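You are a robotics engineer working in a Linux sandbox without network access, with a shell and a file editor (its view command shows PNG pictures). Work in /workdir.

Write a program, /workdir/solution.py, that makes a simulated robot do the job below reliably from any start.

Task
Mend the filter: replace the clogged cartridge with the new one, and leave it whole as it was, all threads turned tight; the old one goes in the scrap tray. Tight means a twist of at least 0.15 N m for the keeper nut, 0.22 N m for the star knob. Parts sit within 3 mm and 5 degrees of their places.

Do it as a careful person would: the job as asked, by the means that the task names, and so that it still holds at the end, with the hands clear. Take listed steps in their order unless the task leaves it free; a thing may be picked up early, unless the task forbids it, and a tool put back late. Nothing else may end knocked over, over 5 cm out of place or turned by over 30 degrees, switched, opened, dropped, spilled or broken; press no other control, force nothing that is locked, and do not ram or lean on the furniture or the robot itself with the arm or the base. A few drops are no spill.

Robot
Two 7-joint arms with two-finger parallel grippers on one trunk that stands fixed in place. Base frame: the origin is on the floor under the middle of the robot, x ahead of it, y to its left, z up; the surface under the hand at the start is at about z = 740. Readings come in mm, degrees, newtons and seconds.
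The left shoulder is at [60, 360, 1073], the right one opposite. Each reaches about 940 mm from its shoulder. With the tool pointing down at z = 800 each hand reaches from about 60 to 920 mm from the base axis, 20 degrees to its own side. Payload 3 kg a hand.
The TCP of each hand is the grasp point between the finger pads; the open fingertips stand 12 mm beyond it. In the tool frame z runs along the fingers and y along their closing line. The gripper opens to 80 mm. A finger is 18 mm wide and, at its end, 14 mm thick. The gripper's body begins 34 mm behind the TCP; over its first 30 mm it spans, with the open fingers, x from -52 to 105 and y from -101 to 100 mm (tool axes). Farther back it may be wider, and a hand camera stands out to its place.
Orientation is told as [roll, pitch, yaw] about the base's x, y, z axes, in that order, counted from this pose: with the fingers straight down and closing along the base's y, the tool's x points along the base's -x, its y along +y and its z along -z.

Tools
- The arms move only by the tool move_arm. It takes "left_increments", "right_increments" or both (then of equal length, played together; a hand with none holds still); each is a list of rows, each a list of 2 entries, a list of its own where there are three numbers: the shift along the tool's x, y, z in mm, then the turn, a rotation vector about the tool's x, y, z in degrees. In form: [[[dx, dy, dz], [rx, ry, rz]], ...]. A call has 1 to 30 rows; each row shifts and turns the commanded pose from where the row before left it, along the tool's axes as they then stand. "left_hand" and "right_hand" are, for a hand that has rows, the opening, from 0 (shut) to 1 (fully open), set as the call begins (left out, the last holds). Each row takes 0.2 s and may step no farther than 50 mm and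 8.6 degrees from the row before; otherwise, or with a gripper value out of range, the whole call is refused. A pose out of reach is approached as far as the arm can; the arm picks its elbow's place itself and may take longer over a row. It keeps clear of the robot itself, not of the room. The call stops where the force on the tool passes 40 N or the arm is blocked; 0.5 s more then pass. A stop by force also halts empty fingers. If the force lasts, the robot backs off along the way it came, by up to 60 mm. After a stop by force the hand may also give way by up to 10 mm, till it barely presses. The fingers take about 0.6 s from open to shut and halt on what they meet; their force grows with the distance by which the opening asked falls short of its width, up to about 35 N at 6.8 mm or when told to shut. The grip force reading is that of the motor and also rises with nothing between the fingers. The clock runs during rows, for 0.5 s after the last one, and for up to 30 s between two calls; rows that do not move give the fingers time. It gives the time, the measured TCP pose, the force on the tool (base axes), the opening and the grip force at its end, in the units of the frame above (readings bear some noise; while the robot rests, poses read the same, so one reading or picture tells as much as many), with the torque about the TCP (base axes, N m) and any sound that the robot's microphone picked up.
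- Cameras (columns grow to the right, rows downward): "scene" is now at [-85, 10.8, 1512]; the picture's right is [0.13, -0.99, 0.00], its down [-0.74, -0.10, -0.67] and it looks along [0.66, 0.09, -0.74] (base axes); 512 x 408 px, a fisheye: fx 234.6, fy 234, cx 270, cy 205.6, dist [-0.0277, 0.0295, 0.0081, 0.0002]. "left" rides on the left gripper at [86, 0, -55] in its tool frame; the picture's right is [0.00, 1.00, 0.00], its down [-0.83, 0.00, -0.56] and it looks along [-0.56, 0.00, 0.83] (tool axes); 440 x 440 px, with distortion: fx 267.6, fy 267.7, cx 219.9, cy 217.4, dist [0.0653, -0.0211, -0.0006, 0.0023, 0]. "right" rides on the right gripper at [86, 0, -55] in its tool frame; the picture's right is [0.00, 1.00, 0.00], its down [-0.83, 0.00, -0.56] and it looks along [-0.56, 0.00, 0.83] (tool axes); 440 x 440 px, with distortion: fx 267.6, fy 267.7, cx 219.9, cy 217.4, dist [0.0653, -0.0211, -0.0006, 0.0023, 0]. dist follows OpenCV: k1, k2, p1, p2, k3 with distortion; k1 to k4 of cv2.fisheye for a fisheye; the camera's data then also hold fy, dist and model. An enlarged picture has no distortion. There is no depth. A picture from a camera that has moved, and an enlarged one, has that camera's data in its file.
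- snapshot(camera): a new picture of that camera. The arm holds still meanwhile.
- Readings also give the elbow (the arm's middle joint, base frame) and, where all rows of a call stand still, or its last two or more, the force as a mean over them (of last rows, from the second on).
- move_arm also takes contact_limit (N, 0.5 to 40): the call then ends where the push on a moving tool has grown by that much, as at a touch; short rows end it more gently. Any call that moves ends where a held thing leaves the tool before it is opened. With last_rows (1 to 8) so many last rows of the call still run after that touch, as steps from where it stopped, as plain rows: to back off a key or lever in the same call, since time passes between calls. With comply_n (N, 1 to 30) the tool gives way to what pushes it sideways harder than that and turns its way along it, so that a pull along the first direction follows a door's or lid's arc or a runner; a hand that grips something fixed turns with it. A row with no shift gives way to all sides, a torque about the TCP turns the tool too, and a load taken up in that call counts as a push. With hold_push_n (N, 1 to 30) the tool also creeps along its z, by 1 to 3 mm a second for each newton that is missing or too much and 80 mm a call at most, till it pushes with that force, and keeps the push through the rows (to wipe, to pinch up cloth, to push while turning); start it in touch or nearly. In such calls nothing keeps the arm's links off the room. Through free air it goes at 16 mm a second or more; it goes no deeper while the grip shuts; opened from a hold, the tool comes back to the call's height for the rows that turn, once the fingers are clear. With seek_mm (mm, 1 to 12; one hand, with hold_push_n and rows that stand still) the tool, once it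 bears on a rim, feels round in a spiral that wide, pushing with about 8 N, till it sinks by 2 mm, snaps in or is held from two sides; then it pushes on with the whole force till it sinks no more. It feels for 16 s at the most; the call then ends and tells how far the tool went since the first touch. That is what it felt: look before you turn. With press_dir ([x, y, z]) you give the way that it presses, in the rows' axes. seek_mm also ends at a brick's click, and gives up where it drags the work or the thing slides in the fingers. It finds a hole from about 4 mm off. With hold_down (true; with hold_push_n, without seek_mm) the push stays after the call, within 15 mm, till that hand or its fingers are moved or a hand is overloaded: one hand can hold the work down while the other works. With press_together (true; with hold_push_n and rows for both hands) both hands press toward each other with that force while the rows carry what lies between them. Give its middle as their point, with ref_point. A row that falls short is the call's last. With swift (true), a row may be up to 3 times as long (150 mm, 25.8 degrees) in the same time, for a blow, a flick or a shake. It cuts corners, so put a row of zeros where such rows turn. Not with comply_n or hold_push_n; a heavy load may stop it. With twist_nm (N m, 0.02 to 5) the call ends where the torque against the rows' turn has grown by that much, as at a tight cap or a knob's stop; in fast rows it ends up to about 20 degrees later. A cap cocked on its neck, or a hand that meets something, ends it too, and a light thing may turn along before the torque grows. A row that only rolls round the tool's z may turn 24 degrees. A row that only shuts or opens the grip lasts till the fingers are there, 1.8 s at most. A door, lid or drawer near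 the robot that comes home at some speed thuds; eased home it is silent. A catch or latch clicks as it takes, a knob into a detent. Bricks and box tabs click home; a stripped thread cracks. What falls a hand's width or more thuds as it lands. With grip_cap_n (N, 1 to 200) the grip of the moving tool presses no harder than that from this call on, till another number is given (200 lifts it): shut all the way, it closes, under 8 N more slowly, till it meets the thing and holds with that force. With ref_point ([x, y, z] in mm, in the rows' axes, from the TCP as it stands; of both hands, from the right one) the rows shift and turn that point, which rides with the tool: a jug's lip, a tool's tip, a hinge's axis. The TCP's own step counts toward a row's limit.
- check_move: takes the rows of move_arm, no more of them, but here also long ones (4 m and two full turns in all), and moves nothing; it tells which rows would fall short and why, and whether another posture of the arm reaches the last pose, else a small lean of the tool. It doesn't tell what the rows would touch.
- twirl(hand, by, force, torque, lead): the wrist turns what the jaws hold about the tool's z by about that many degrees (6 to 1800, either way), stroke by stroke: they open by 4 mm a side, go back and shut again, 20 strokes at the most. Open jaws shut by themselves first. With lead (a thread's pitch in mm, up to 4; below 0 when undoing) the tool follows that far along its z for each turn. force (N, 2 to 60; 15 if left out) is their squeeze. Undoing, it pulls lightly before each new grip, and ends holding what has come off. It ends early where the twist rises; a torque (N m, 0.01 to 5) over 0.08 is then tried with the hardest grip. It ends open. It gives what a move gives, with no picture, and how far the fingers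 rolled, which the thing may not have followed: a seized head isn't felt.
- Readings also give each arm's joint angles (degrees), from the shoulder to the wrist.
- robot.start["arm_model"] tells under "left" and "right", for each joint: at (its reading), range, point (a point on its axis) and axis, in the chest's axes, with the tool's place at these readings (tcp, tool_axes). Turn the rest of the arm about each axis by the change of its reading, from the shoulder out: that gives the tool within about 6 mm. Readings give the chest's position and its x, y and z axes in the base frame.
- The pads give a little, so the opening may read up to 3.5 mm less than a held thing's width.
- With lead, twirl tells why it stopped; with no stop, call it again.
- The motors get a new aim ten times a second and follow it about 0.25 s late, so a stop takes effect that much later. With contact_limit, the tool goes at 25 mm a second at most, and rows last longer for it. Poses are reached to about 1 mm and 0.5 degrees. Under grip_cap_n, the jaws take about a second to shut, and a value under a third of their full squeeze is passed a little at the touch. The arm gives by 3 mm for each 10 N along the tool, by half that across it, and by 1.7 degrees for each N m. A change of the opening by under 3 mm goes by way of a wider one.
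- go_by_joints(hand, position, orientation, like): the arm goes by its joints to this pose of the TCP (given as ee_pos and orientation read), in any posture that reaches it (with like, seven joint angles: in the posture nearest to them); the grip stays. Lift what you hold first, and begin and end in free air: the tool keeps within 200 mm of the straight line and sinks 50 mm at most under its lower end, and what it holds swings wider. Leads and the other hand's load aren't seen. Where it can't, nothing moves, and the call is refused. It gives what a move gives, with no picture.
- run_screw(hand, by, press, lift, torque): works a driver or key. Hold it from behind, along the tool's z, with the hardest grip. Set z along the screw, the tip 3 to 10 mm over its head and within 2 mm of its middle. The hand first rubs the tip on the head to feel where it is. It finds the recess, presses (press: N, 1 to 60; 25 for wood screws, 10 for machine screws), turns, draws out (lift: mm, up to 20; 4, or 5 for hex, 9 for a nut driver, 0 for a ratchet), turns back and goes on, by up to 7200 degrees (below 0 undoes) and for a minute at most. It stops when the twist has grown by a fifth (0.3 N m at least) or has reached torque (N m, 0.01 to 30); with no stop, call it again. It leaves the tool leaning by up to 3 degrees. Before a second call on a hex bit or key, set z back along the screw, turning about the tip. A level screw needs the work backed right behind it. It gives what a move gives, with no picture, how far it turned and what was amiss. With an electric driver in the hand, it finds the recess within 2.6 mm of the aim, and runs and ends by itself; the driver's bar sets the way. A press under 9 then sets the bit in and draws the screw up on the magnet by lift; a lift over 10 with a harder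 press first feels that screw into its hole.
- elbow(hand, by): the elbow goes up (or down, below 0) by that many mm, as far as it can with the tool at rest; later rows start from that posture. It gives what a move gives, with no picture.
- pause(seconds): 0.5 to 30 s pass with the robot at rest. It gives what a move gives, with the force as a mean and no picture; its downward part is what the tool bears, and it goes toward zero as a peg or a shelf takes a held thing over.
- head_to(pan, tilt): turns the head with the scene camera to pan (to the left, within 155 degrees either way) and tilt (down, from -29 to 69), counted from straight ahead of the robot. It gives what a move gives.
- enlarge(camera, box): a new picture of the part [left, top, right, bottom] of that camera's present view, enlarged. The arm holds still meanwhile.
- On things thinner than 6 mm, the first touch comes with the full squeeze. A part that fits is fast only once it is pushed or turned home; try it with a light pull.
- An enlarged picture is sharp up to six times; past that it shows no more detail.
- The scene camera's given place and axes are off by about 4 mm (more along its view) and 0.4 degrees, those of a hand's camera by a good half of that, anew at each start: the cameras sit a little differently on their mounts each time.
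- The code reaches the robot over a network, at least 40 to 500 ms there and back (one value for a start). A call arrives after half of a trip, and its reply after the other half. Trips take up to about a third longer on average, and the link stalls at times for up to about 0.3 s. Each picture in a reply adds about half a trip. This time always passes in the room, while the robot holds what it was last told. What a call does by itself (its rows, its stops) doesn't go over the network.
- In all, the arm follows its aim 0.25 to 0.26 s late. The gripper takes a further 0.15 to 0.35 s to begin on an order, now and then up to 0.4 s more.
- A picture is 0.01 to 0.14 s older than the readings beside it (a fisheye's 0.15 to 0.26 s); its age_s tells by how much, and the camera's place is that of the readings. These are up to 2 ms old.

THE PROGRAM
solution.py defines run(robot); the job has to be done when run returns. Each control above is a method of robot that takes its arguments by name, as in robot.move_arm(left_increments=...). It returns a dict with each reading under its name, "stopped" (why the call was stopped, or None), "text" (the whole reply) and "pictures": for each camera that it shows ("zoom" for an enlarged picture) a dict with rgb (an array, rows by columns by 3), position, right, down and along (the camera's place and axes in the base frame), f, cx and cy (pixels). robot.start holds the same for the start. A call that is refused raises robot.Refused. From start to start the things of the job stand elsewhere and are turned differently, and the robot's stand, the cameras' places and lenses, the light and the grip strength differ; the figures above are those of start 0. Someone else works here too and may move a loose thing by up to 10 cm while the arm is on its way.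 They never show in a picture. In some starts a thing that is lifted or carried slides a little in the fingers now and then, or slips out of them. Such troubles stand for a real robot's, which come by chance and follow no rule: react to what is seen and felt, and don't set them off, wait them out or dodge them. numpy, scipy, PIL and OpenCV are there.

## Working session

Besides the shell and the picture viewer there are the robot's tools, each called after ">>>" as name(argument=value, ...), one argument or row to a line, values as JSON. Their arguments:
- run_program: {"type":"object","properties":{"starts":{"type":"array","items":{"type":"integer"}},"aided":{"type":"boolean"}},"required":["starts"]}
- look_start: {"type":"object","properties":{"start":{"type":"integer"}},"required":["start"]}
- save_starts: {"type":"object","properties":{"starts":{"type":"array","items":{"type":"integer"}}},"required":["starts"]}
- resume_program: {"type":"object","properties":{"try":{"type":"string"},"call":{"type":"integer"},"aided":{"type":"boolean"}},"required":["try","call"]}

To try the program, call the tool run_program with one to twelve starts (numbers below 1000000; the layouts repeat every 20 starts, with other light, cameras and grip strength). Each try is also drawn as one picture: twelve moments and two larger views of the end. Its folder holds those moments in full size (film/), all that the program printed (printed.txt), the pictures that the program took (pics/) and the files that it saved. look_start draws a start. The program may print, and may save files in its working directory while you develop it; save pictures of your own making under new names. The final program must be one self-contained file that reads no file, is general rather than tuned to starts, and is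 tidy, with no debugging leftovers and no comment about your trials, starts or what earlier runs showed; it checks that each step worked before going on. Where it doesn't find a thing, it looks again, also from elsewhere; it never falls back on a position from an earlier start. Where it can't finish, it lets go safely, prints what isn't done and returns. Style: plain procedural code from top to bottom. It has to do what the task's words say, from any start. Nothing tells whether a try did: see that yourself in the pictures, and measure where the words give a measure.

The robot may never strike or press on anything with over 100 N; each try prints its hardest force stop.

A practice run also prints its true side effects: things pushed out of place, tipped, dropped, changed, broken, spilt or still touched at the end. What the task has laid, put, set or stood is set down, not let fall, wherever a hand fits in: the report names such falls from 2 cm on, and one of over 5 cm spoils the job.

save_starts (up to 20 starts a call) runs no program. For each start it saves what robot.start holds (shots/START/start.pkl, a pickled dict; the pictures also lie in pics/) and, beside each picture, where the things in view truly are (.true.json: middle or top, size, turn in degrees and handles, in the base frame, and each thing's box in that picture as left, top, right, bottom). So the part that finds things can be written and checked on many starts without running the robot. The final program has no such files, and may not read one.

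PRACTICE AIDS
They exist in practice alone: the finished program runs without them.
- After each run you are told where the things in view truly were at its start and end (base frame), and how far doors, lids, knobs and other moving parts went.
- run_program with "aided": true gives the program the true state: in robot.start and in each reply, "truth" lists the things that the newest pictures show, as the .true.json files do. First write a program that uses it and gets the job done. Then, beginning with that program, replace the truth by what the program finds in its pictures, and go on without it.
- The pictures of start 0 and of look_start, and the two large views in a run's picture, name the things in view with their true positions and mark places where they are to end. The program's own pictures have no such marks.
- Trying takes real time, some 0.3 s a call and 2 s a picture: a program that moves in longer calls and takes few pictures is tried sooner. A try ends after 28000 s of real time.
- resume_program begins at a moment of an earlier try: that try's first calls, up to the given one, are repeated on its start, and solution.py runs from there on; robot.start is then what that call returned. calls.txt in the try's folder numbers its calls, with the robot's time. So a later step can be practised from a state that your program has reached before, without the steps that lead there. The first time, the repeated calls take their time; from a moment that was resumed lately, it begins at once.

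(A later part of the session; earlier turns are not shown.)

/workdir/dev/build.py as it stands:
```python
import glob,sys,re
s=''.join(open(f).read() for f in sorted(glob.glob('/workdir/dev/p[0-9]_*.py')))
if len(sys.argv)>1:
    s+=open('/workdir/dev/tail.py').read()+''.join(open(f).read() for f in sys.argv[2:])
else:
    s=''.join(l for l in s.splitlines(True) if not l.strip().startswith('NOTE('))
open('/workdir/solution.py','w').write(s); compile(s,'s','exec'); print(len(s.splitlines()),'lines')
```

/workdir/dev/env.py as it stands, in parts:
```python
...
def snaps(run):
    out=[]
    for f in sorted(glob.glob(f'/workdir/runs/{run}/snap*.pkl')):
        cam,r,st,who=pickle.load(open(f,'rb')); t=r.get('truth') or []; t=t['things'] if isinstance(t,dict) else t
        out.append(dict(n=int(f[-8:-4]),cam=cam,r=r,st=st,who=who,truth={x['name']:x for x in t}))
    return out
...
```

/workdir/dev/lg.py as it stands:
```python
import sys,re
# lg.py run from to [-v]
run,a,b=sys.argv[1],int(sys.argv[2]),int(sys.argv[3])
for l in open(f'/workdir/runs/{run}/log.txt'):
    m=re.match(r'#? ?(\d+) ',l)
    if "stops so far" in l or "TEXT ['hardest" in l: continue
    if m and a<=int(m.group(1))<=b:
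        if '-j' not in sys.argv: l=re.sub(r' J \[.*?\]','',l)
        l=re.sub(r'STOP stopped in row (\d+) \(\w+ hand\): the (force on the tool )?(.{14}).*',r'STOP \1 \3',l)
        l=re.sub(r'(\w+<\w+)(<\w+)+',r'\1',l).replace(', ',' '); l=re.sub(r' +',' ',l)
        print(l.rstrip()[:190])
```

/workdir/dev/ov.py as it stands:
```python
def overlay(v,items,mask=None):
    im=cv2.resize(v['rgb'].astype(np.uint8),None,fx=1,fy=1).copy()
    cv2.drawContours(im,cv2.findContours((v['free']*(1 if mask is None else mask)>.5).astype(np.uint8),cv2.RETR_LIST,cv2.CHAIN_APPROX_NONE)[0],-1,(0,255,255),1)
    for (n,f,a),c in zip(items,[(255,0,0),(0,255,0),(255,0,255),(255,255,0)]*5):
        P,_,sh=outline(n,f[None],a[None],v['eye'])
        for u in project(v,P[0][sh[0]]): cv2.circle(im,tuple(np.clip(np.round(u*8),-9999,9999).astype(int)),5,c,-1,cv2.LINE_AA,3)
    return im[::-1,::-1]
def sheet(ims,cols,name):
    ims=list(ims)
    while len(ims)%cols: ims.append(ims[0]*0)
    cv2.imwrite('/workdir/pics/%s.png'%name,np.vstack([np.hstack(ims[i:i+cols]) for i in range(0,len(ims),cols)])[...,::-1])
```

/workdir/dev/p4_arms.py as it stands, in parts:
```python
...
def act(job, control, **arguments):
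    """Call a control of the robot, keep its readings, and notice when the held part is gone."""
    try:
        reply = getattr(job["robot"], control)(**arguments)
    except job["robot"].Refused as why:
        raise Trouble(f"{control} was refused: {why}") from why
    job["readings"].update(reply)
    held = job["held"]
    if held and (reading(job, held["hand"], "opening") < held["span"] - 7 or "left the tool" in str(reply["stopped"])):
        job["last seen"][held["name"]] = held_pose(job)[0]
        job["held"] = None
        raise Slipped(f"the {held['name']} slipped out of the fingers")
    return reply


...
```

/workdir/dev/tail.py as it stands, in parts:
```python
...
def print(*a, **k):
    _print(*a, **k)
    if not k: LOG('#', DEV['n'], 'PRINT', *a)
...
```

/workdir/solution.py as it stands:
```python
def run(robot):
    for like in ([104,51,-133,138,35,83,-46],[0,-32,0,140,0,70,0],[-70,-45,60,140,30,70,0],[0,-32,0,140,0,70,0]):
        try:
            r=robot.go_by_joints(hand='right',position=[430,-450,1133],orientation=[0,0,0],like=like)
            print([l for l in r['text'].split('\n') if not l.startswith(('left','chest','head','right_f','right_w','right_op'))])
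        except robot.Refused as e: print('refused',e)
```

```bash
cd /workdir && python3 dev/lg.py 017_start4 242 270 | cut -c1-150; echo; python3 dev/lg.py 017_start11 86 150 | grep -v "settle\|TEXT" | sed 's/ F \[.*\] Tz [-0-9.]*//' | cut -c1-140 | awk 'NR<14 || (NR>24 && NR<60)'
```

```text
242 605.5 reach_round<pull_off r [684.8 100.7 812.9] [0.1 68.0 -97.0] F [0.8 -0.3 -0.1] Tz 0.0 op 74.0
243 607.4 close_on<pull_off r [684.9 100.7 813.1] [0.1 68.0 -96.9] F [-0.6 0.6 0.5] Tz -0.02 op 50.8
244 610.6 slide<lift_off r [685.1 101.7 855.9] [0.1 68.0 -96.9] F [-1.1 -0.2 0.1] Tz 0.0 op 50.8
245 613.5 slide<lift_off r [684.8 99.8 882.2] [-0.1 67.7 -97.3] F [1.0 0.0 0.2] Tz -0.02 op 7.8 STOP 11 changed by as
# 245 PRINT Setback: the clogged cartridge slipped out of the fingers.
246 614.9 let_go<free_hand r [684.7 100.6 881.9] [-0.1 67.7 -96.8] F [0.5 0.2 -0.3] Tz 0.04 op 45.7
247 616.6 let_go<free_hand r [682.5 80.4 882.1] [1.1 68.0 -95.8] F [-0.6 -0.4 0.1] Tz 0.02 op 45.7
250 621.0 travel<take_up r [675.1 7.8 885.6] [-0.4 68.2 -96.4] F [0.6 0.6 -1.0] Tz -0.02 op 79.3
# 251 rod clogged cartridge 0.89/0.64 [0.2 0.3 1.8] t0 TRUE ([685.0 100.0 795.0] 0)
253 622.9 travel<go r [681.7 80.3 845.7] [-0.5 67.8 -97.2] F [-0.5 0.5 -0.2] Tz 0.0 op 73.4
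254 626.5 reach_round<pull_off r [684.8 101.1 813.9] [0.4 68.0 -96.8] F [0.6 -0.7 0.4] Tz 0.01 op 73.4
255 628.6 close_on<pull_off r [684.8 101.0 813.8] [0.4 68.0 -96.8] F [1.1 0.0 -0.1] Tz 0.01 op 50.2
256 631.8 slide<lift_off r [684.8 101.0 855.0] [0.4 68.0 -96.3] F [0.5 -0.7 -0.4] Tz -0.02 op 50.2
257 635.0 slide<lift_off r [685.1 101.3 896.8] [0.4 68.0 -96.3] F [-0.5 0.5 -0.4] Tz -0.01 op 50.2
258 638.2 slide<lift_off r [684.9 100.7 938.1] [-0.9 68.2 -97.9] F [-1.0 0.3 -0.7] Tz 0.01 op 50.2
259 641.5 slide<lift_off r [685.8 101.0 979.9] [-0.4 67.7 -96.9] F [0.1 0.2 0.4] Tz 0.0 op 50.2
# 259 slide 0 [ 0.89 -0.21 -0.08]
261 645.2 travel<go r [704.7 -184.6 830.2] [0.4 68.1 -90.0] F [-0.4 -0.4 -0.4] Tz 0.0 op 50.2
# 262 tray [-1. 0. -1.] 0.3019447936562475
# 263 hand clogged cartridge 0.00/0.00 [1.3 0.1 2.2] t0 | 0.00/0.83 [0.1 0.8 2.2] t0 TRUE ([704.0 -185.0 811.0] 0)
264 649.0 set_down<scrap r [704.5 -184.5 787.5] [0.4 68.1 -89.5] F [-1.0 -0.2 0.2] Tz 0.03 op 50.0 STOP 13 changed by as
265 650.4 let_go<set_down r [704.5 -184.5 787.4] [0.3 68.1 -89.5] F [-0.2 -0.3 -0.9] Tz -0.01 op 68.4
266 652.6 set_down<scrap r [704.2 -184.7 837.0] [0.3 68.1 -89.5] F [0.8 0.4 -0.2] Tz -0.02 op 68.4
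# 267 loose clogged cartridge 0.78/0.78 [ 0.6 1. -0. ] t0 | 0.16/0.40 [-12.8 3.1 1. ] t90 TRUE ([704.0 -185.0 769.0] 0)
269 655.1 travel<take_up r [706.8 -317.1 889.4] [0.3 68.1 -89.5] F [-0.2 1.0 -0.3] Tz -0.01 op 80.0
# 270 tray [-6. 4. 0.] 0.5804228162798202
# 270 step put_on new cartridge t 655.1

86 184.1 slide<lift_off l [733.7 100.5 953.7] [-0.1 -0.2 48.9] op 32.1
# 86 slide 0 [0.24 0.85 0.37]
88 187.5 travel<take_up l [539.9 158.5 801.6] [0.5 -0.2 48.9] op 0.0
# 88 PRINT Setback: the star knob slipped out of the fingers.
89 189.0 let_go<free_hand l [540.1 158.5 801.7] [0.5 -0.2 48.9] op 45.7
92 193.9 travel<take_up l [470.3 81.4 966.3] [0.1 0.1 49.0] op 79.5
# 93 loose star knob 0.76/0.76 [-0.8 -0.3 0.2] t0 | 0.56/0.56 [-5.5 -5.4 8.7] t90 TRUE ([558.0 153.0 748.0] 0)
# 93 loose star knob 0.00/0.22 [ 215.3 -140.2 0.2] t0 | 0.20/0.48 [ 194.4 -106. 8.7] t90 TRUE ([558.0 153.0 748.0] 0)
# 93 loose star knob 0.37/0.40 [52.7 71.4 0.2] t0 | 0.15/0.52 [51.6 83.3 8.7] t90 TRUE ([558.0 153.0 748.0] 0)
95 196.6 travel<take_up l [547.9 141.5 841.7] [0.1 0.2 48.9] op 79.5
# 96 loose star knob 0.72/0.72 [-0.5 -0.3 0.2] t0 | 0.46/0.46 [-5.2 -5.8 8.7] t90 TRUE ([558.0 153.0 748.0] 0)
# 96 step take_off sealing collar t 196.6
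98 200.2 travel<go l [731.5 99.5 945.1] [0.1 0.0 -21.2] op 47.5
# 113 step take_off filter bowl t 222.1
115 225.2 travel<go l [733.2 99.1 929.4] [0.1 0.0 -21.3] op 54.1
116 227.8 reach_round<pull_off l [733.9 100.0 898.6] [0.1 -0.1 -21.3] op 54.1
117 229.1 close_on<pull_off l [733.8 99.9 898.5] [0.1 -0.1 -21.0] op 30.3
# 118 hand filter bowl 0.00/0.00 [-1. -0.1 0.7] t0 | 0.00/0.60 [-0.8 -0.4 0.7] t0 TRUE ([735.0 100.0 833.0] 0)
119 232.5 slide<lift_off l [733.6 100.5 941.5] [0.1 0.0 -21.0] op 30.3
120 235.7 slide<lift_off l [733.7 101.2 982.4] [-0.3 -0.2 -21.0] op 30.3
121 238.9 slide<lift_off l [734.2 99.7 1024.4] [0.1 0.0 -21.0] op 30.3
122 242.1 slide<lift_off l [734.4 98.8 1066.9] [0.1 0.0 -21.0] op 30.3
# 122 slide 0 [ 0.45 -0.87 0.4 ]
124 246.3 travel<take_up l [500.4 419.3 911.9] [-0.3 -0.3 -21.1] op 0.0
# 124 PRINT Setback: the filter bowl slipped out of the fingers.
125 247.7 let_go<free_hand l [500.7 419.1 911.1] [-0.3 -0.3 -21.1] op 46.3
128 252.1 travel<take_up l [402.5 456.3 967.8] [0.1 0.1 -21.2] op 79.9
# 129 loose filter bowl 0.10/0.26 [-47.2 15.1 25.7] t0 | 0.65/0.65 [-1.1 -1.2 -0.8] t90 TRUE ([458.0 491.0 778.0] 90)
131 254.4 travel<take_up l [415.1 545.2 871.7] [0.1 0.1 -21.2] op 79.9
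# 132 loose filter bowl 0.07/0.23 [-63. 36. 25.7] t0 | 0.63/0.63 [ 0.2 -1.1 -0.8] t90 TRUE ([458.0 491.0 778.0] 90)
134 257.5 travel<take_up l [420.2 545.4 843.6] [-0.2 -35.1 -57.7] op 56.0
# 136 loose filter bowl -0.16/0.03 [-126.7 197.1 25.7] t0 | 0.62/0.62 [ 0.7 -1.8 -0.8] t90 TRUE ([458.0 491.0 778.0] 90)
138 263.2 pick_up<move_aside l [423.5 547.1 776.4] [0.2 -34.7 -58.4] op 56.0
140 265.7 close_on<pick_up l [423.1 545.4 776.6] [-0.2 -35.1 -58.2] op 30.1
# 141 hand filter bowl 0.00/0.00 [ 0.2 -1.1 0.2] t90 | 0.00/0.77 [-1.1 -0.2 1. ] t90 TRUE ([458.0 490.0 777.0] 90)
142 267.9 pick_up<move_aside l [423.3 545.3 802.5] [0.3 -35.1 -58.5] op 30.1
144 271.6 travel<take_up l [498.3 422.4 913.3] [0.0 54.7 -58.5] op 30.1
# 146 hand filter bowl 0.00/0.00 [ 0.3 -1. 0.5] t0 | 0.00/0.81 [-0.9 -0.6 -0.9] t0 TRUE ([499.0 422.0 848.0] 0)
147 275.1 set_down<park l [500.9 420.3 869.1] [-0.1 54.7 -58.6] op 30.1 STOP 13 changed by as
148 276.5 let_go<set_down l [500.9 419.3 869.0] [-0.8 55.0 -59.2] op 52.3
149 278.7 set_down<park l [500.8 418.9 918.3] [-0.8 54.9 -59.2] op 52.3
# 150 loose filter bowl 0.81/0.81 [-1.3 -0.4 0.7] t0 | 0.35/0.35 [-72.4 55.1 -25.8] t90 TRUE ([501.0 419.0 803.0] 0)
# 150 step take_off keeper nut t 278.7
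```

```bash
cd /workdir && sed -i 's/"left the tool" in str(reply\["stopped"\])/"left the tool" in reply["text"]/' dev/p4_arms.py && grep -h "left the tool" runs/01*/log.txt | cut -c1-60,150-330 | head -3; python3 dev/build.py dev
```

```text
423 952.5 travel<go<slip_on r [646.9, 47.0, 947.1] [-0.3, 42d in row 11 (right hand): the held thing left the tool; the commanded pose is now th
112 240.1 travel<take_up<park l [548.9, 213.4, 812.8] [0.0,  in row 13 (left hand): the held thing left the tool; the commanded pose is now the
1512 lines
```

>>> run_program(
  starts=[21,26,35,27,28,29,16,17,18,39,30,32],
  aided=true,
)

```text
start 21: the program ran to its end; ended at 1595 s after 665 calls; force stops 0; side effects: none; picture: runs/021_start21/film.png
truly, at the start (base frame, mm): new cartridge middle [714.0, 367.0, 765.0], turned 49.0 degrees; carbon block middle [685.0, 50.0, 838.0], turned -90.0 degrees; filter bowl middle [685.0, 50.0, 833.0], turned -90.0 degrees; sealing collar middle [685.0, 50.0, 901.0], turned -90.0 degrees; star knob middle [685.0, 50.0, 914.0], turned -90.0 degrees; clogged cartridge middle [685.0, 50.0, 795.0], turned -90.0 degrees; scrap top [700.0, -220.0, 744.0], turned -90.0 degrees
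truly, at the end (base frame, mm): new cartridge middle [686.0, 50.0, 795.0], turned 51.0 degrees; carbon block middle [685.0, 50.0, 838.0], turned -90.0 degrees; filter bowl middle [686.0, 49.0, 833.0], turned -113.0 degrees; sealing collar middle [684.0, 50.0, 901.0], turned -97.0 degrees; star knob middle [685.0, 50.0, 914.0], turned -82.0 degrees; clogged cartridge middle [702.0, -243.0, 769.0], turned -56.0 degrees; scrap top [699.0, -229.0, 744.0], turned -87.0 degrees
Setback: the clogged cartridge slipped out of the fingers.
Setback: the new cartridge slipped out of the fingers.
The keeper nut is tight: 0.31 N m.
The star knob is tight: 0.44 N m.
The filter is whole and tight, with the new cartridge; the clogged one is in the tray.

start 26: the program ran to its end; ended at 1490 s after 656 calls; force stops 0; side effects: none; picture: runs/021_start26/film.png
truly, at the start (base frame, mm): new cartridge middle [625.0, 236.0, 765.0], turned -62.0 degrees; carbon block middle [635.0, 50.0, 838.0], turned -90.0 degrees; filter bowl middle [635.0, 50.0, 833.0], turned -90.0 degrees; sealing collar middle [635.0, 50.0, 901.0], turned -90.0 degrees; star knob middle [635.0, 50.0, 914.0], turned -90.0 degrees; clogged cartridge middle [635.0, 50.0, 795.0], turned -90.0 degrees; scrap top [650.0, -220.0, 744.0], turned -90.0 degrees; leaflet middle [836.0, 373.0, 873.0], turned -76.0 degrees
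truly, at the end (base frame, mm): new cartridge middle [634.0, 50.0, 795.0], turned -63.0 degrees; carbon block middle [636.0, 50.0, 838.0], turned -109.0 degrees; filter bowl middle [636.0, 50.0, 833.0], turned -124.0 degrees; sealing collar middle [636.0, 51.0, 901.0], turned -95.0 degrees; star knob middle [635.0, 50.0, 914.0], turned -75.0 degrees; clogged cartridge middle [650.0, -234.0, 769.0], turned -83.0 degrees; scrap top [650.0, -220.0, 744.0], turned -90.0 degrees
Setback: the carbon block slipped out of the fingers.
The keeper nut is tight: 0.39 N m.
The star knob is tight: 0.41 N m.
The filter is whole and tight, with the new cartridge; the clogged one is in the tray.

start 35: the program ran to its end; ended at 1421 s after 646 calls; force stops 0; side effects: none; picture: runs/021_start35/film.png
truly, at the start (base frame, mm): new cartridge middle [705.0, 145.0, 765.0], turned -46.0 degrees; carbon block middle [685.0, 0.0, 838.0], turned -90.0 degrees; filter bowl middle [685.0, 0.0, 833.0], turned -90.0 degrees; sealing collar middle [685.0, 0.0, 901.0], turned -90.0 degrees; star knob middle [685.0, 0.0, 914.0], turned -90.0 degrees; clogged cartridge middle [685.0, 0.0, 795.0], turned -90.0 degrees; scrap top [700.0, -270.0, 744.0], turned -90.0 degrees; scrap tray middle [700.0, -270.0, 752.0], turned -90.0 degrees; leaflet middle [892.0, 286.0, 873.0], turned -90.0 degrees
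truly, at the end (base frame, mm): new cartridge middle [685.0, 0.0, 795.0], turned -46.0 degrees; carbon block middle [684.0, 1.0, 838.0], turned -91.0 degrees; filter bowl middle [685.0, 0.0, 833.0], turned -111.0 degrees; star knob middle [685.0, 0.0, 914.0], turned -103.0 degrees; clogged cartridge middle [701.0, -283.0, 769.0], turned -83.0 degrees; scrap top [700.0, -270.0, 744.0], turned -90.0 degrees
The keeper nut is tight: 0.32 N m.
The star knob is tight: 0.64 N m.
The filter is whole and tight, with the new cartridge; the clogged one is in the tray.

start 27: the program ran to its end; ended at 1645 s after 1014 calls; force stops 1, the hardest at 40 N; side effects: none; picture: runs/021_start27/film.png
truly, at the start (base frame, mm): new cartridge middle [812.0, 176.0, 765.0], turned -159.0 degrees; carbon block middle [735.0, 50.0, 838.0], turned -90.0 degrees; filter bowl middle [735.0, 50.0, 833.0], turned -90.0 degrees; sealing collar middle [735.0, 50.0, 901.0], turned -90.0 degrees; star knob middle [735.0, 50.0, 914.0], turned -90.0 degrees; clogged cartridge middle [735.0, 50.0, 795.0], turned -90.0 degrees; scrap top [750.0, -220.0, 744.0], turned -90.0 degrees; scrap tray middle [750.0, -220.0, 752.0], turned -90.0 degrees
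truly, at the end (base frame, mm): new cartridge middle [735.0, 49.0, 795.0], turned -158.0 degrees; carbon block middle [735.0, 51.0, 838.0], turned -90.0 degrees; filter bowl middle [735.0, 51.0, 833.0], turned 6.0 degrees; sealing collar middle [501.0, 200.0, 744.0], turned -90.0 degrees; star knob middle [527.0, 240.0, 748.0], turned -50.0 degrees; clogged cartridge middle [751.0, -233.0, 769.0], turned -77.0 degrees; scrap top [750.0, -220.0, 744.0], turned -90.0 degrees
The keeper nut is tight: 0.40 N m.
Setback: the filter bowl slipped out of the fingers.
Setback: the hand could not get round the sealing collar.
Setback: the hand could not get round the sealing collar.
Setback: the hand could not get round the sealing collar.
Setback: the hand could not get round the sealing collar.
Setback: the hand could not get round the sealing collar.
Setback: the hand could not get round the sealing collar.
Stopped: 6 attempts with the sealing collar have failed. Not done: put on the sealing collar, put on the star knob.

start 28: the program ran to its end; ended at 1454 s after 616 calls; force stops 0; side effects: none; picture: runs/021_start28/film.png
truly, at the start (base frame, mm): new cartridge middle [792.0, 146.0, 765.0], turned 12.0 degrees; carbon block middle [635.0, 50.0, 838.0], turned -90.0 degrees; filter bowl middle [635.0, 50.0, 833.0], turned -90.0 degrees; sealing collar middle [635.0, 50.0, 901.0], turned -90.0 degrees; star knob middle [635.0, 50.0, 914.0], turned -90.0 degrees; clogged cartridge middle [635.0, 50.0, 795.0], turned -90.0 degrees; scrap top [650.0, -220.0, 744.0], turned -90.0 degrees; scrap tray middle [650.0, -220.0, 752.0], turned -90.0 degrees
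truly, at the end (base frame, mm): new cartridge middle [636.0, 51.0, 795.0], turned 8.0 degrees; carbon block middle [635.0, 51.0, 838.0], turned -91.0 degrees; filter bowl middle [634.0, 50.0, 833.0], turned -116.0 degrees; star knob middle [635.0, 50.0, 914.0], turned -95.0 degrees; clogged cartridge middle [649.0, -236.0, 769.0], turned -83.0 degrees; scrap top [650.0, -220.0, 744.0], turned -90.0 degrees
The keeper nut is tight: 0.39 N m.
The star knob is tight: 0.44 N m.
The filter is whole and tight, with the new cartridge; the clogged one is in the tray.

start 29: the program ran to its end; ended at 1397 s after 616 calls; force stops 0; side effects: none; picture: runs/021_start29/film.png
truly, at the start (base frame, mm): new cartridge middle [627.0, 226.0, 765.0], turned -162.0 degrees; carbon block middle [635.0, 50.0, 838.0], turned -90.0 degrees; filter bowl middle [635.0, 50.0, 833.0], turned -90.0 degrees; sealing collar middle [635.0, 50.0, 901.0], turned -90.0 degrees; star knob middle [635.0, 50.0, 914.0], turned -90.0 degrees; clogged cartridge middle [635.0, 50.0, 795.0], turned -90.0 degrees; scrap top [650.0, -220.0, 744.0], turned -90.0 degrees; scrap tray middle [650.0, -220.0, 752.0], turned -90.0 degrees
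truly, at the end (base frame, mm): new cartridge middle [634.0, 49.0, 795.0], turned -159.0 degrees; carbon block middle [634.0, 50.0, 838.0], turned -74.0 degrees; filter bowl middle [635.0, 50.0, 833.0], turned -121.0 degrees; star knob middle [635.0, 50.0, 914.0], turned -83.0 degrees; clogged cartridge middle [661.0, -238.0, 769.0], turned -74.0 degrees; scrap top [650.0, -220.0, 744.0], turned -90.0 degrees
The keeper nut is tight: 0.33 N m.
The star knob is tight: 0.39 N m.
The filter is whole and tight, with the new cartridge; the clogged one is in the tray.

start 16: the program ran to its end; ended at 1662 s after 677 calls; force stops 0; side effects: none; picture: runs/021_start16/film.png
truly, at the start (base frame, mm): new cartridge middle [652.0, 225.0, 765.0], turned -97.0 degrees; carbon block middle [685.0, 100.0, 838.0], turned -90.0 degrees; filter bowl middle [685.0, 100.0, 833.0], turned -90.0 degrees; sealing collar middle [685.0, 100.0, 901.0], turned -90.0 degrees; star knob middle [685.0, 100.0, 914.0], turned -90.0 degrees; clogged cartridge middle [685.0, 100.0, 795.0], turned -90.0 degrees; scrap top [700.0, -170.0, 744.0], turned -90.0 degrees; scrap tray middle [700.0, -170.0, 752.0], turned -90.0 degrees
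truly, at the end (base frame, mm): new cartridge middle [684.0, 100.0, 795.0], turned -98.0 degrees; carbon block middle [685.0, 99.0, 838.0], turned -85.0 degrees; filter bowl middle [685.0, 100.0, 833.0], turned -123.0 degrees; star knob middle [685.0, 100.0, 914.0], turned -117.0 degrees; clogged cartridge middle [701.0, -187.0, 769.0], turned -83.0 degrees; scrap top [700.0, -170.0, 744.0], turned -90.0 degrees
The keeper nut is tight: 0.36 N m.
The star knob is tight: 0.40 N m.
The filter is whole and tight, with the new cartridge; the clogged one is in the tray.

start 17: the program ran to its end; ended at 1451 s after 647 calls; force stops 0; side effects: none; picture: runs/021_start17/film.png
truly, at the start (base frame, mm): new cartridge middle [643.0, 246.0, 765.0], turned 127.0 degrees; carbon block middle [635.0, 100.0, 838.0], turned -90.0 degrees; filter bowl middle [635.0, 100.0, 833.0], turned -90.0 degrees; sealing collar middle [635.0, 100.0, 901.0], turned -90.0 degrees; star knob middle [635.0, 100.0, 914.0], turned -90.0 degrees; clogged cartridge middle [635.0, 100.0, 795.0], turned -90.0 degrees; scrap top [650.0, -170.0, 744.0], turned -90.0 degrees
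truly, at the end (base frame, mm): new cartridge middle [634.0, 101.0, 795.0], turned 126.0 degrees; carbon block middle [634.0, 100.0, 838.0], turned -90.0 degrees; filter bowl middle [635.0, 100.0, 833.0], turned -121.0 degrees; star knob middle [635.0, 100.0, 914.0], turned -85.0 degrees; clogged cartridge middle [654.0, -182.0, 769.0], turned -82.0 degrees; scrap top [650.0, -170.0, 744.0], turned -90.0 degrees
Setback: the keeper nut slipped out of the fingers.
The keeper nut is tight: 0.32 N m.
The star knob is tight: 0.38 N m.
The filter is whole and tight, with the new cartridge; the clogged one is in the tray.

start 18: the program ran to its end; ended at 1412 s after 601 calls; force stops 0; side effects: none; picture: runs/021_start18/film.png
truly, at the start (base frame, mm): new cartridge middle [655.0, 167.0, 765.0], turned 40.0 degrees; carbon block middle [685.0, 0.0, 838.0], turned -90.0 degrees; filter bowl middle [685.0, 0.0, 833.0], turned -90.0 degrees; sealing collar middle [685.0, 0.0, 901.0], turned -90.0 degrees; star knob middle [685.0, 0.0, 914.0], turned -90.0 degrees; clogged cartridge middle [685.0, 0.0, 795.0], turned -90.0 degrees; scrap top [700.0, -270.0, 744.0], turned -90.0 degrees; scrap tray middle [700.0, -270.0, 752.0], turned -90.0 degrees
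truly, at the end (base frame, mm): new cartridge middle [686.0, 0.0, 795.0], turned 39.0 degrees; carbon block middle [685.0, 0.0, 838.0], turned -91.0 degrees; filter bowl middle [685.0, 0.0, 833.0], turned -118.0 degrees; star knob middle [685.0, 0.0, 914.0], turned -82.0 degrees; clogged cartridge middle [699.0, -285.0, 769.0], turned -83.0 degrees; scrap top [700.0, -270.0, 744.0], turned -90.0 degrees
The keeper nut is tight: 0.36 N m.
The star knob is tight: 0.38 N m.
The filter is whole and tight, with the new cartridge; the clogged one is in the tray.

start 39: the program ran to its end; ended at 1413 s after 638 calls; force stops 0; side effects: none; picture: runs/021_start39/film.png
truly, at the start (base frame, mm): new cartridge middle [545.0, 196.0, 765.0], turned 142.0 degrees; carbon block middle [635.0, -50.0, 838.0], turned -90.0 degrees; filter bowl middle [635.0, -50.0, 833.0], turned -90.0 degrees; star knob middle [635.0, -50.0, 914.0], turned -90.0 degrees; clogged cartridge middle [635.0, -50.0, 795.0], turned -90.0 degrees; scrap top [650.0, -320.0, 744.0], turned -90.0 degrees; leaflet middle [852.0, 270.0, 873.0], turned -78.0 degrees; scrap tray middle [650.0, -320.0, 752.0], turned -90.0 degrees
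truly, at the end (base frame, mm): new cartridge middle [635.0, -49.0, 795.0], turned 142.0 degrees; carbon block middle [636.0, -49.0, 838.0], turned -90.0 degrees; filter bowl middle [636.0, -50.0, 833.0], turned -111.0 degrees; star knob middle [635.0, -50.0, 914.0], turned -81.0 degrees; clogged cartridge middle [656.0, -334.0, 769.0], turned -80.0 degrees; scrap top [650.0, -320.0, 744.0], turned -90.0 degrees
The keeper nut is tight: 0.33 N m.
The star knob is tight: 0.48 N m.
The filter is whole and tight, with the new cartridge; the clogged one is in the tray.

start 30: the program ran to its end; ended at 1472 s after 608 calls; force stops 0; side effects: none; picture: runs/021_start30/film.png
truly, at the start (base frame, mm): new cartridge middle [684.0, 367.0, 765.0], turned 132.0 degrees; carbon block middle [635.0, 50.0, 838.0], turned -90.0 degrees; filter bowl middle [635.0, 50.0, 833.0], turned -90.0 degrees; sealing collar middle [635.0, 50.0, 901.0], turned -90.0 degrees; star knob middle [635.0, 50.0, 914.0], turned -90.0 degrees; clogged cartridge middle [635.0, 50.0, 795.0], turned -90.0 degrees; scrap top [650.0, -220.0, 744.0], turned -90.0 degrees; scrap tray middle [650.0, -220.0, 752.0], turned -90.0 degrees
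truly, at the end (base frame, mm): new cartridge middle [635.0, 50.0, 795.0], turned 139.0 degrees; carbon block middle [635.0, 49.0, 838.0], turned -91.0 degrees; filter bowl middle [636.0, 50.0, 833.0], turned -121.0 degrees; keeper nut middle [635.0, 50.0, 863.0], turned -24.0 degrees; star knob middle [635.0, 50.0, 914.0], turned -92.0 degrees; clogged cartridge middle [654.0, -231.0, 769.0], turned -85.0 degrees; scrap top [650.0, -220.0, 744.0], turned -90.0 degrees
The keeper nut is tight: 0.41 N m.
The star knob is tight: 0.38 N m.
The filter is whole and tight, with the new cartridge; the clogged one is in the tray.

start 32: the program ran to its end; ended at 1552 s after 638 calls; force stops 0; side effects: none; picture: runs/021_start32/film.png
truly, at the start (base frame, mm): new cartridge middle [641.0, 89.0, 765.0], turned -87.0 degrees; carbon block middle [685.0, 0.0, 838.0], turned -90.0 degrees; filter bowl middle [685.0, 0.0, 833.0], turned -90.0 degrees; sealing collar middle [685.0, 0.0, 901.0], turned -90.0 degrees; star knob middle [685.0, 0.0, 914.0], turned -90.0 degrees; clogged cartridge middle [685.0, 0.0, 795.0], turned -90.0 degrees; scrap top [700.0, -270.0, 744.0], turned -90.0 degrees; scrap tray middle [700.0, -270.0, 752.0], turned -90.0 degrees
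truly, at the end (base frame, mm): new cartridge middle [686.0, 0.0, 795.0], turned -87.0 degrees; carbon block middle [685.0, 0.0, 838.0], turned -91.0 degrees; filter bowl middle [685.0, 0.0, 833.0], turned -114.0 degrees; star knob middle [685.0, 0.0, 914.0], turned -115.0 degrees; clogged cartridge middle [700.0, -287.0, 769.0], turned -83.0 degrees; scrap top [700.0, -270.0, 744.0], turned -90.0 degrees
The keeper nut is tight: 0.38 N m.
The star knob is tight: 0.44 N m.
The filter is whole and tight, with the new cartridge; the clogged one is in the tray.
```

```bash
cd /workdir; python3 dev/build.py; cp solution.py dev/good_021.py; grep "PRINT\| step " runs/021_start27/log.txt | sed -n 11,17p | cut -c1-140; grep "passed its" runs/021_start27/log.txt | cut -c1-200; grep -c leant runs/021*/log.txt | grep -v ":0"; n=$(grep "bowl slipped" runs/021_start27/log.txt | awk '{print $2}'); python3 dev/lg.py 021_start27 $((n-8)) $((n+110)) | grep -v "settle\|TEXT" | sed 's/ Tz [-0-9.]*//' | cut -c1-160
```

```text
1445 lines
# 362 step put_on keeper nut t 785.2
# 499 PRINT The keeper nut is tight: 0.40 N m.
# 504 step put_on filter bowl t 1160.2
# 518 PRINT Setback: the filter bowl slipped out of the fingers.
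# 600 step put_on sealing collar t 1291.5
# 661 PRINT Setback: the hand could not get round the sealing collar.
# 731 PRINT Setback: the hand could not get round the sealing collar.
928 1565.8 feel_down<pick_up<fetch l [502.0, 202.1, 768.4] [-0.1, 0.3, -20.0] F [0.7, 1.0, 0.2] Tz -0.01 op 49.7 J [-18, 30, 31, 137, -44, 21, 31] STOP stopped in row 5 (left hand): the force on the t
# 511 loose filter bowl 0.76/0.76 [0.2 0.6 1. ] t0 | 0.32/0.36 [134.3 -15.2 -25.5] t90 TRUE ([681.0 340.0 803.0] 0)
512 1171.2 feel_down<pick_up l [681.0 341.3 874.3] [0.0 0.0 -2.0] F [-0.6 -0.2 0.3] op 56.2
513 1173.2 feel_down<pick_up l [681.4 341.4 868.7] [0.0 0.0 -1.5] F [-0.2 -0.1 -0.7] op 56.2
514 1174.7 close_on<pick_up l [681.3 341.3 868.7] [0.1 0.0 -1.5] F [-1.0 0.2 0.4] op 31.4
# 515 hand filter bowl 0.00/0.00 [ 0.3 -0.1 -0. ] t0 | 0.00/0.74 [ 0.5 0.8 -0. ] t0 TRUE ([681.0 341.0 804.0] 0)
516 1176.8 pick_up<fetch l [680.5 340.7 893.6] [0.1 0.0 -1.5] F [0.6 -0.8 -0.7] op 31.4
518 1179.5 travel<go l [660.8 148.1 1009.5] [0.0 -0.2 -16.6] F [-1.1 -1.0 0.1] op 0.0 STOP 11 held thing lef
# 518 PRINT Setback: the filter bowl slipped out of the fingers.
519 1181.0 let_go<free_hand l [661.1 149.8 1008.8] [0.0 -0.2 -16.7] F [-0.2 -0.4 0.2] op 46.1
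522 1185.4 travel<take_up l [561.9 178.5 967.9] [0.0 -0.2 -16.7] F [0.3 -0.8 1.0] op 80.0
# 523 loose filter bowl 0.12/0.27 [-55.3 15.1 26. ] t0 | 0.57/0.57 [ 1.2 0.6 -0.5] t90 TRUE ([643.0 120.0 778.0] 90)
525 1187.9 travel<take_up l [600.8 77.8 871.8] [0.1 0.1 -16.7] F [0.1 0.4 0.4] op 80.0
# 526 loose filter bowl 0.04/0.22 [-52.6 -22.9 26. ] t0 | -0.12/0.25 [ -72.4 -103.3 -0.5] t90 TRUE ([643.0 120.0 778.0] 90)
# 526 loose filter bowl 0.03/0.22 [-52.6 -22.9 26. ] t0 | -0.08/0.28 [ 5.9 -31.9 -0.5] t90 TRUE ([643.0 120.0 778.0] 90)
528 1190.9 travel<take_up l [571.2 244.1 967.4] [-0.3 0.2 -12.7] F [0.5 0.1 -0.5] op 80.0
# 529 loose filter bowl 0.03/0.28 [-51.9 39.3 26. ] t0 | 0.55/0.55 [ 1.4 0.4 -0.5] t90 TRUE ([643.0 120.0 778.0] 90)
531 1193.6 travel<take_up l [601.8 76.1 872.4] [0.1 0.0 -12.6] F [0.6 -0.8 -0.3] op 80.0
# 532 loose filter bowl 0.07/0.21 [-54.9 -22.9 26. ] t0 | -0.12/0.26 [ -73. -103.4 -0.5] t90 TRUE ([643.0 120.0 778.0] 90)
# 532 loose filter bowl 0.05/0.21 [-54.9 -22.9 26. ] t0 | -0.16/0.25 [ -71.5 -109.1 -0.5] t90 TRUE ([643.0 120.0 778.0] 90)
534 1196.7 travel<take_up l [432.5 76.1 967.8] [0.0 0.0 -12.6] F [-0.2 -0.5 0.2] op 80.0
# 535 loose filter bowl 0.20/0.28 [-107. -11.1 26. ] t0 | 0.51/0.51 [ 0.1 1. -0.5] t90 TRUE ([643.0 120.0 778.0] 90)
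537 1199.4 travel<take_up l [599.5 75.8 872.0] [0.1 0.2 -12.6] F [0.0 -0.1 -0.4] op 80.0
# 538 loose filter bowl 0.07/0.21 [-55.4 -24.8 26. ] t0 | -0.16/0.25 [ -71.4 -110.1 -0.5] t90 TRUE ([643.0 120.0 778.0] 90)
# 538 loose filter bowl 0.05/0.21 [-55.3 -24.8 26. ] t0 | -0.16/0.24 [ -70. -110.3 -0.5] t90 TRUE ([643.0 120.0 778.0] 90)
540 1201.9 travel<take_up l [632.4 73.2 967.2] [0.1 0.1 -12.6] F [0.5 -0.4 0.1] op 80.0
# 541 loose filter bowl 0.08/0.25 [-26.1 -26.4 26. ] t0 | -0.05/0.31 [ -64.6 -110.5 -0.5] t90 TRUE ([643.0 120.0 778.0] 90)
543 1206.1 travel<retire l [431.3 451.9 1134.6] [-0.2 0.0 -0.4] F [0.0 0.5 0.5] op 80.0
546 1210.8 travel<take_up r [644.6 -3.4 966.8] [0.0 0.2 31.4] F [0.2 0.7 0.2] op 80.1
# 547 loose filter bowl 0.27/0.27 [-25.1 -64. 26. ] t0 | 0.67/0.67 [ 0.9 0.9 -0.5] t90 TRUE ([643.0 120.0 778.0] 90)
549 1213.1 travel<take_up r [601.3 63.8 871.3] [-0.1 0.2 31.5] F [0.0 0.3 0.2] op 80.1
# 550 loose filter bowl -0.02/0.19 [-58.9 -44.1 26. ] t0 | 0.69/0.69 [ 1.3 0.9 -0.5] t90 TRUE ([643.0 120.0 778.0] 90)
552 1215.8 travel<take_up r [606.9 65.3 842.8] [-0.3 -35.3 56.7] F [0.2 0.5 -0.1] op 55.6
# 554 loose filter bowl -0.13/0.03 [-131.8 -201. 26. ] t0 | 0.56/0.56 [ 1.1 3.2 -0.5] t90 TRUE ([643.0 120.0 778.0] 90)
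556 1221.2 feel_down<pick_up r [607.1 67.5 783.4] [0.3 -35.0 56.4] F [0.8 0.4 -0.1] op 55.6
557 1223.2 feel_down<pick_up r [608.3 65.7 776.8] [-0.5 -34.9 57.2] F [0.6 0.4 0.0] op 55.6
558 1225.2 close_on<pick_up r [608.5 66.2 776.9] [-0.5 -34.9 57.2] F [0.3 0.7 0.4] op 31.6
# 559 hand filter bowl 0.00/0.00 [-0.9 3.5 0.5] t90 | 0.00/0.71 [-1. 2.4 1.2] t90 TRUE ([646.0 119.0 777.0] 90)
560 1227.2 pick_up<move_aside r [608.8 66.1 801.6] [-0.5 -34.8 57.2] F [-0.6 -0.3 -1.4] op 31.4
# 561 check passable<travel right hand would fall short: row 10 11 12 13 (row 10: the arm is stretched; short by 20.0 mm and 9.0 degrees; another posture of the
563 1233.2 travel<take_up r [539.9 380.6 914.9] [-0.2 55.0 -162.8] F [-0.1 0.7 -0.5] op 31.4
# 565 hand filter bowl 0.00/0.00 [-2.8 -2. -0.3] t0 | 0.00/0.73 [-1.4 -1.9 -1.8] t0 TRUE ([542.0 383.0 850.0] 3)
566 1236.5 feel_down<set_down r [539.9 378.5 876.8] [-0.2 55.0 -162.9] F [0.3 -0.3 -0.6] op 31.4
567 1238.6 feel_down<set_down r [539.8 378.5 870.0] [-0.2 55.0 -162.8] F [0.0 -0.7 0.6] op 31.4 STOP 8 changed by as
568 1240.0 let_go<set_down r [539.8 378.5 870.0] [-0.2 55.0 -162.9] F [0.3 -0.2 0.9] op 52.4
569 1242.2 set_down<park r [539.8 379.2 920.0] [-0.2 55.0 -162.9] F [0.1 -0.3 0.3] op 52.4
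# 570 loose filter bowl 0.83/0.83 [0.7 0.8 1. ] t0 | 0.33/0.33 [-10. -90.4 -25.5] t90 TRUE ([543.0 382.0 803.0] 0)
572 1249.2 travel<retire r [424.9 -450.1 1132.7] [0.1 -0.2 0.0] F [-0.2 0.4 -0.2] op 52.4
575 1252.8 travel<take_up l [543.9 382.3 894.2] [0.0 0.3 2.8] F [-0.4 -0.4 0.1] op 55.9
# 577 loose filter bowl 0.78/0.78 [0.1 0.8 1. ] t0 | 0.32/0.36 [135.4 11.1 -25.5] t90 TRUE ([543.0 382.0 803.0] 0)
578 1255.4 feel_down<pick_up l [543.8 382.9 874.7] [0.0 -0.3 2.8] F [0.2 -0.5 0.6] op 55.9
579 1257.3 feel_down<pick_up l [543.2 384.1 869.3] [0.0 0.1 2.5] F [-0.5 0.1 -0.4] op 55.9
580 1259.2 close_on<pick_up l [543.3 384.1 869.4] [0.1 0.1 2.5] F [-0.5 0.7 0.2] op 31.3
# 581 hand filter bowl 0.00/0.00 [ 0.1 -0.3 -0. ] t0 | 0.00/0.75 [ 0.2 0.6 -0. ] t0 TRUE ([543.0 384.0 804.0] 0)
582 1261.2 pick_up<fetch l [542.9 383.3 893.6] [0.0 0.0 2.5] F [0.6 -0.1 -1.8] op 31.3
584 1265.2 travel<go l [650.3 52.4 1068.1] [0.0 0.1 -24.5] F [0.2 0.1 -1.7] op 30.9
# 585 hand filter bowl 0.00/0.00 [ 0.3 -0.2 0.7] t0 | 0.00/0.71 [ 0.7 0.7 -0. ] t0 TRUE ([650.0 52.0 1002.0] 0)
# 585 hold filter bowl [-0.26 0.12 1.18 0. 0.1 0. ]
587 1267.3 travel<go l [735.6 51.2 1068.3] [0.0 0.1 -24.5] F [-0.1 -0.6 -0.6] op 30.9
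591 1274.1 slide<slip_on l [735.1 51.4 1017.9] [0.4 0.3 -24.5] F [-1.0 0.9 -1.3] op 30.9
592 1277.3 slide<slip_on l [734.7 51.1 976.3] [0.0 0.1 -24.5] F [0.3 0.7 -0.7] op 30.9
593 1280.2 slide<slip_on l [734.8 51.2 936.2] [-0.1 0.0 -24.5] F [1.2 -1.4 -0.3] op 30.9
594 1283.4 slide<slip_on l [735.1 51.0 899.5] [-0.1 0.1 -24.5] F [-0.3 -0.2 0.2] op 30.9 STOP 13 changed by as
# 594 slide 0 [-0.08 -0.47 -0.56]
595 1284.7 slip_on<put_on l [735.1 51.0 899.5] [-0.1 0.1 -24.5] F [-0.5 -0.8 -0.3] op 51.6
596 1286.4 feel_level<put_on l [734.1 51.2 918.6] [-0.1 0.1 -24.5] F [-0.2 -0.3 0.7] op 51.6
597 1287.5 feel_level<put_on l [734.1 51.2 918.7] [-0.1 0.1 -24.5] F [0.8 0.7 0.7] op 16.5
598 1289.2 feel_level<put_on l [734.7 51.7 909.4] [0.0 0.1 -24.5] F [-0.7 0.8 0.4] op 16.5 STOP 6 changed by as
# 598 level filter bowl True -0.47886909662906874
599 1290.2 feel_level<put_on l [735.7 51.6 918.7] [-0.1 0.1 -24.5] F [-0.1 0.5 0.2] op 16.5
600 1291.5 let_go<feel_level l [735.7 51.6 918.6] [-0.1 0.1 -24.5] F [0.5 -0.1 0.7] op 53.5
# 600 step put_on sealing collar t 1291.5
602 1294.4 travel<take_up l [502.8 202.1 775.6] [0.3 -0.2 -20.3] F [0.1 0.4 0.5] op 49.6
# 604 loose sealing collar 0.79/0.79 [0.1 0.8 1. ] t0 | 0.46/0.46 [-0.1 0.9 9.4] t90 TRUE ([501.0 200.0 744.0] 0)
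606 1297.3 feel_down<pick_up l [501.3 199.9 768.1] [0.3 -0.1 -19.9] F [-0.5 0.2 2.5] op 49.6 STOP 5 changed by as
608 1299.8 travel<take_up l [402.8 236.7 967.6] [0.0 0.1 -19.8] F [-0.1 -0.3 0.1] op 79.6
# 609 loose sealing collar 0.76/0.76 [-0.1 0.6 1. ] t0 | 0.51/0.51 [-5.8 2.9 9.4] t90 TRUE ([501.0 200.0 744.0] 0)
# 609 loose sealing collar 0.24/0.27 [ 277.7 -389.3 5. ] t0 | -0.17/0.29 [ 245.5 -394.1 13.4] t90 TRUE ([501.0 200.0 744.0] 0)
# 609 loose sealing collar 0.11/0.30 [ 326.3 -455.5 1. ] t0 | 0.26/0.65 [ 291.5 -444.2 9.4] t90 TRUE ([501.0 200.0 744.0] 0)
# 609 loose sealing collar 0.18/0.30 [ 321.4 -395.9 1. ] t0 | 0.05/0.32 [ 314.4 -376.9 9.4] t90 TRUE ([501.0 200.0 744.0] 0)
611 1302.1 travel<take_up l [487.8 205.4 840.5] [0.0 0.1 -19.7] F [-0.2 -0.6 0.1] op 79.6
# 612 loose sealing collar 0.80/0.80 [0.2 0.1 1. ] t0 | 0.42/0.42 [-5.8 2.7 9.4] t90 TRUE ([501.0 200.0 744.0] 0)
614 1304.0 travel<take_up l [502.0 201.4 775.3] [0.0 0.1 -19.7] F [-0.6 0.4 0.0] op 49.6
# 616 loose sealing collar 0.79/0.79 [-0.2 0.8 1. ] t0 | 0.45/0.45 [-0.4 0.9 9.4] t90 TRUE ([501.0 200.0 744.0] 0)
617 1305.9 feel_down<pick_up l [501.3 201.7 768.3] [0.0 0.1 -20.2] F [0.0 -0.2 0.1] op 49.6 STOP 5 changed by as
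619 1308.4 travel<take_up l [402.7 236.7 966.9] [-0.1 -0.2 -20.3] F [0.0 0.1 0.6] op 79.8
# 620 loose sealing collar 0.77/0.77 [-0.1 0.6 1. ] t0 | 0.51/0.51 [-5.9 3.3 9.4] t90 TRUE ([501.0 200.0 744.0] 0)
# 620 loose sealing collar -0.28/0.26 [ 255.9 -376.6 5. ] t0 | -0.12/0.35 [ 260.9 -397.9 13.4] t90 TRUE ([501.0 200.0 744.0] 0)
# 620 loose sealing collar 0.19/0.30 [ 313.7 -443.6 1. ] t0 | 0.18/0.65 [ 291.5 -446.2 9.4] t90 TRUE ([501.0 200.0 744.0] 0)
# 620 loose sealing collar 0.22/0.31 [ 318.9 -411.9 1. ] t0 | 0.09/0.37 [ 310. -372.9 9.4] t90 TRUE ([501.0 200.0 744.0] 0)
622 1310.8 travel<take_up l [487.3 205.9 839.4] [-0.1 -0.1 -20.3] F [-0.1 1.1 0.1] op 79.8
# 623 loose sealing collar 0.80/0.80 [0.3 0.4 1. ] t0 | 0.42/0.42 [-5.7 3. 9.4] t90 TRUE ([501.0 200.0 744.0] 0)
625 1312.6 travel<take_up l [501.9 200.3 775.9] [-0.1 0.2 -19.7] F [0.2 -0.5 0.1] op 49.9
# 627 loose sealing collar 0.79/0.79 [0. 1. 1.] t0 | 0.46/0.46 [-0.1 1.1 9.4] t90 TRUE ([501.0 200.0 744.0] 0)
628 1314.5 feel_down<pick_up l [502.3 202.3 768.2] [-0.1 0.1 -19.7] F [-0.3 0.5 0.0] op 49.9 STOP 5 changed by as
```

View /workdir/runs/021_start27/film.png

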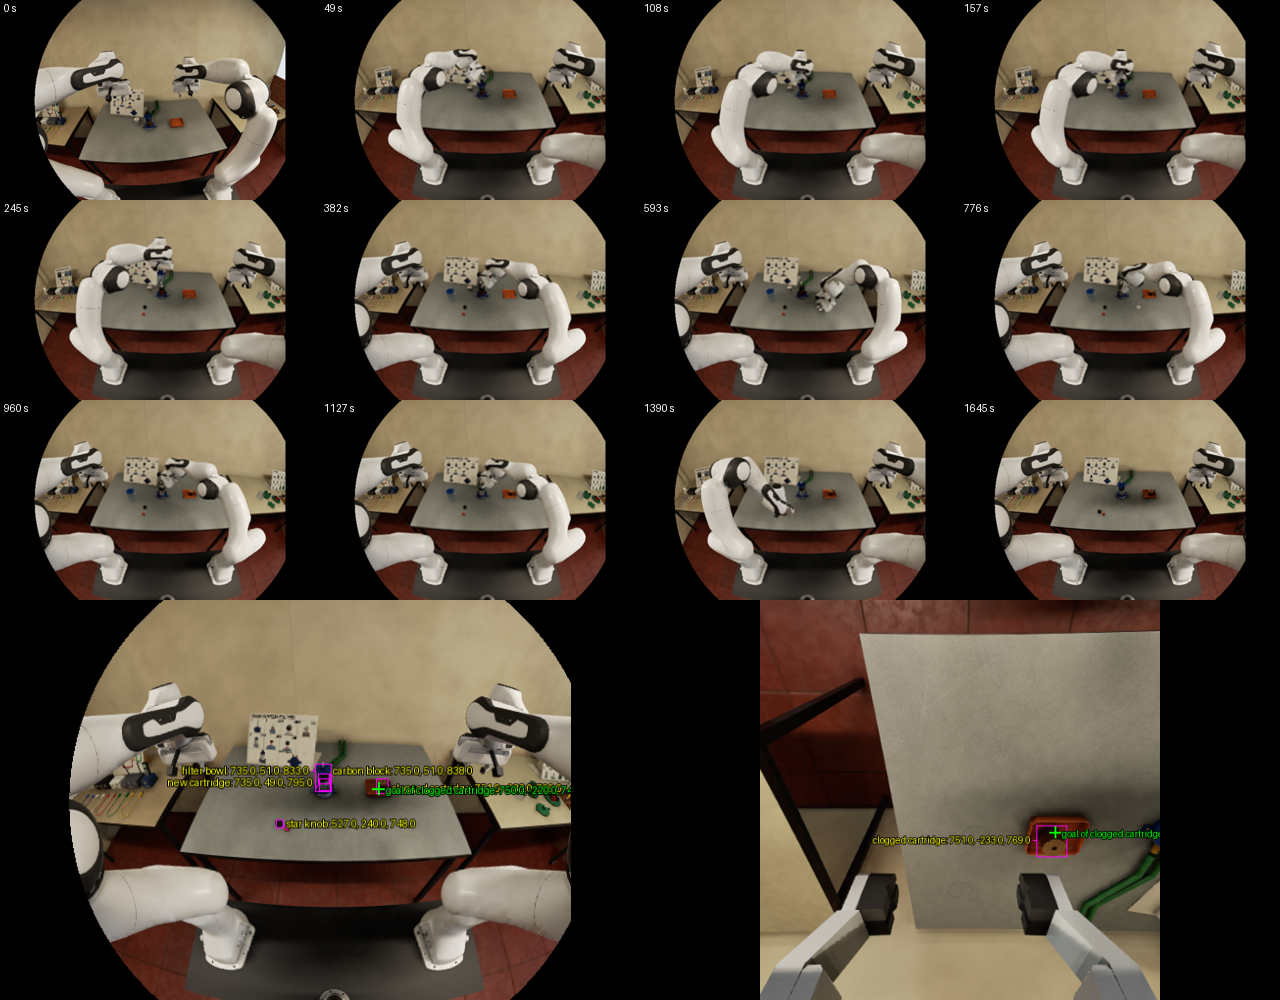

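```bash
cd /workdir && cat > dev/t_moved.py <<'E'
exec(open('/workdir/dev/env.py').read())
for run in sys.argv[1:]:
    last={}
    for s in snaps(run):
        h=s['st']['held']
        for n,t in s['truth'].items():
            if 'centre' not in t: continue
            c=np.array(t['centre'])
            if h and h['name']==n: last.pop(n,None); continue
            if n in last and np.linalg.norm(c-last[n][1])>10: print(run,n,'calls',last[n][0],s['n'],last[n][1],'->',c,'tilt',t.get('tilt'),s['who'][5:45])
            last[n]=(s['n'],c)
        if h: last.pop(h['name'],None)
E
python3 dev/t_moved.py $(ls runs | grep "^0\(17\|21\)") 2>&1 | cut -c1-170; grep " step " runs/021_start27/log.txt | cut -c1-60
```

```text
017_start12 new cartridge calls 288 294 [641.  89. 765.] -> [543.  83. 765.] tilt 0 pick_up<move_aside<fetch<put_on
021_start21 clogged cartridge calls 240 252 [685.  50. 795.] -> [676. -52. 765.] tilt 0 look_at<locate<scrap
021_start27 star knob calls 515 523 [579. 199. 748.] -> [519. 234. 748.] tilt 0 look_at<locate<put_on
# 0 step measure filter t 0
# 54 step locate new cartridge t 62.8
# 60 step take_off star knob t 72.1
# 105 step take_off sealing collar t 200.3
# 121 step take_off filter bowl t 225.9
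# 141 step take_off keeper nut t 261.0
# 242 step take_off carbon block t 595.2
# 260 step scrap clogged cartridge t 625.9
# 282 step put_on new cartridge t 662.9
# 335 step put_on carbon block t 745.7
# 362 step put_on keeper nut t 785.2
# 504 step put_on filter bowl t 1160.2
# 600 step put_on sealing collar t 1291.5
```

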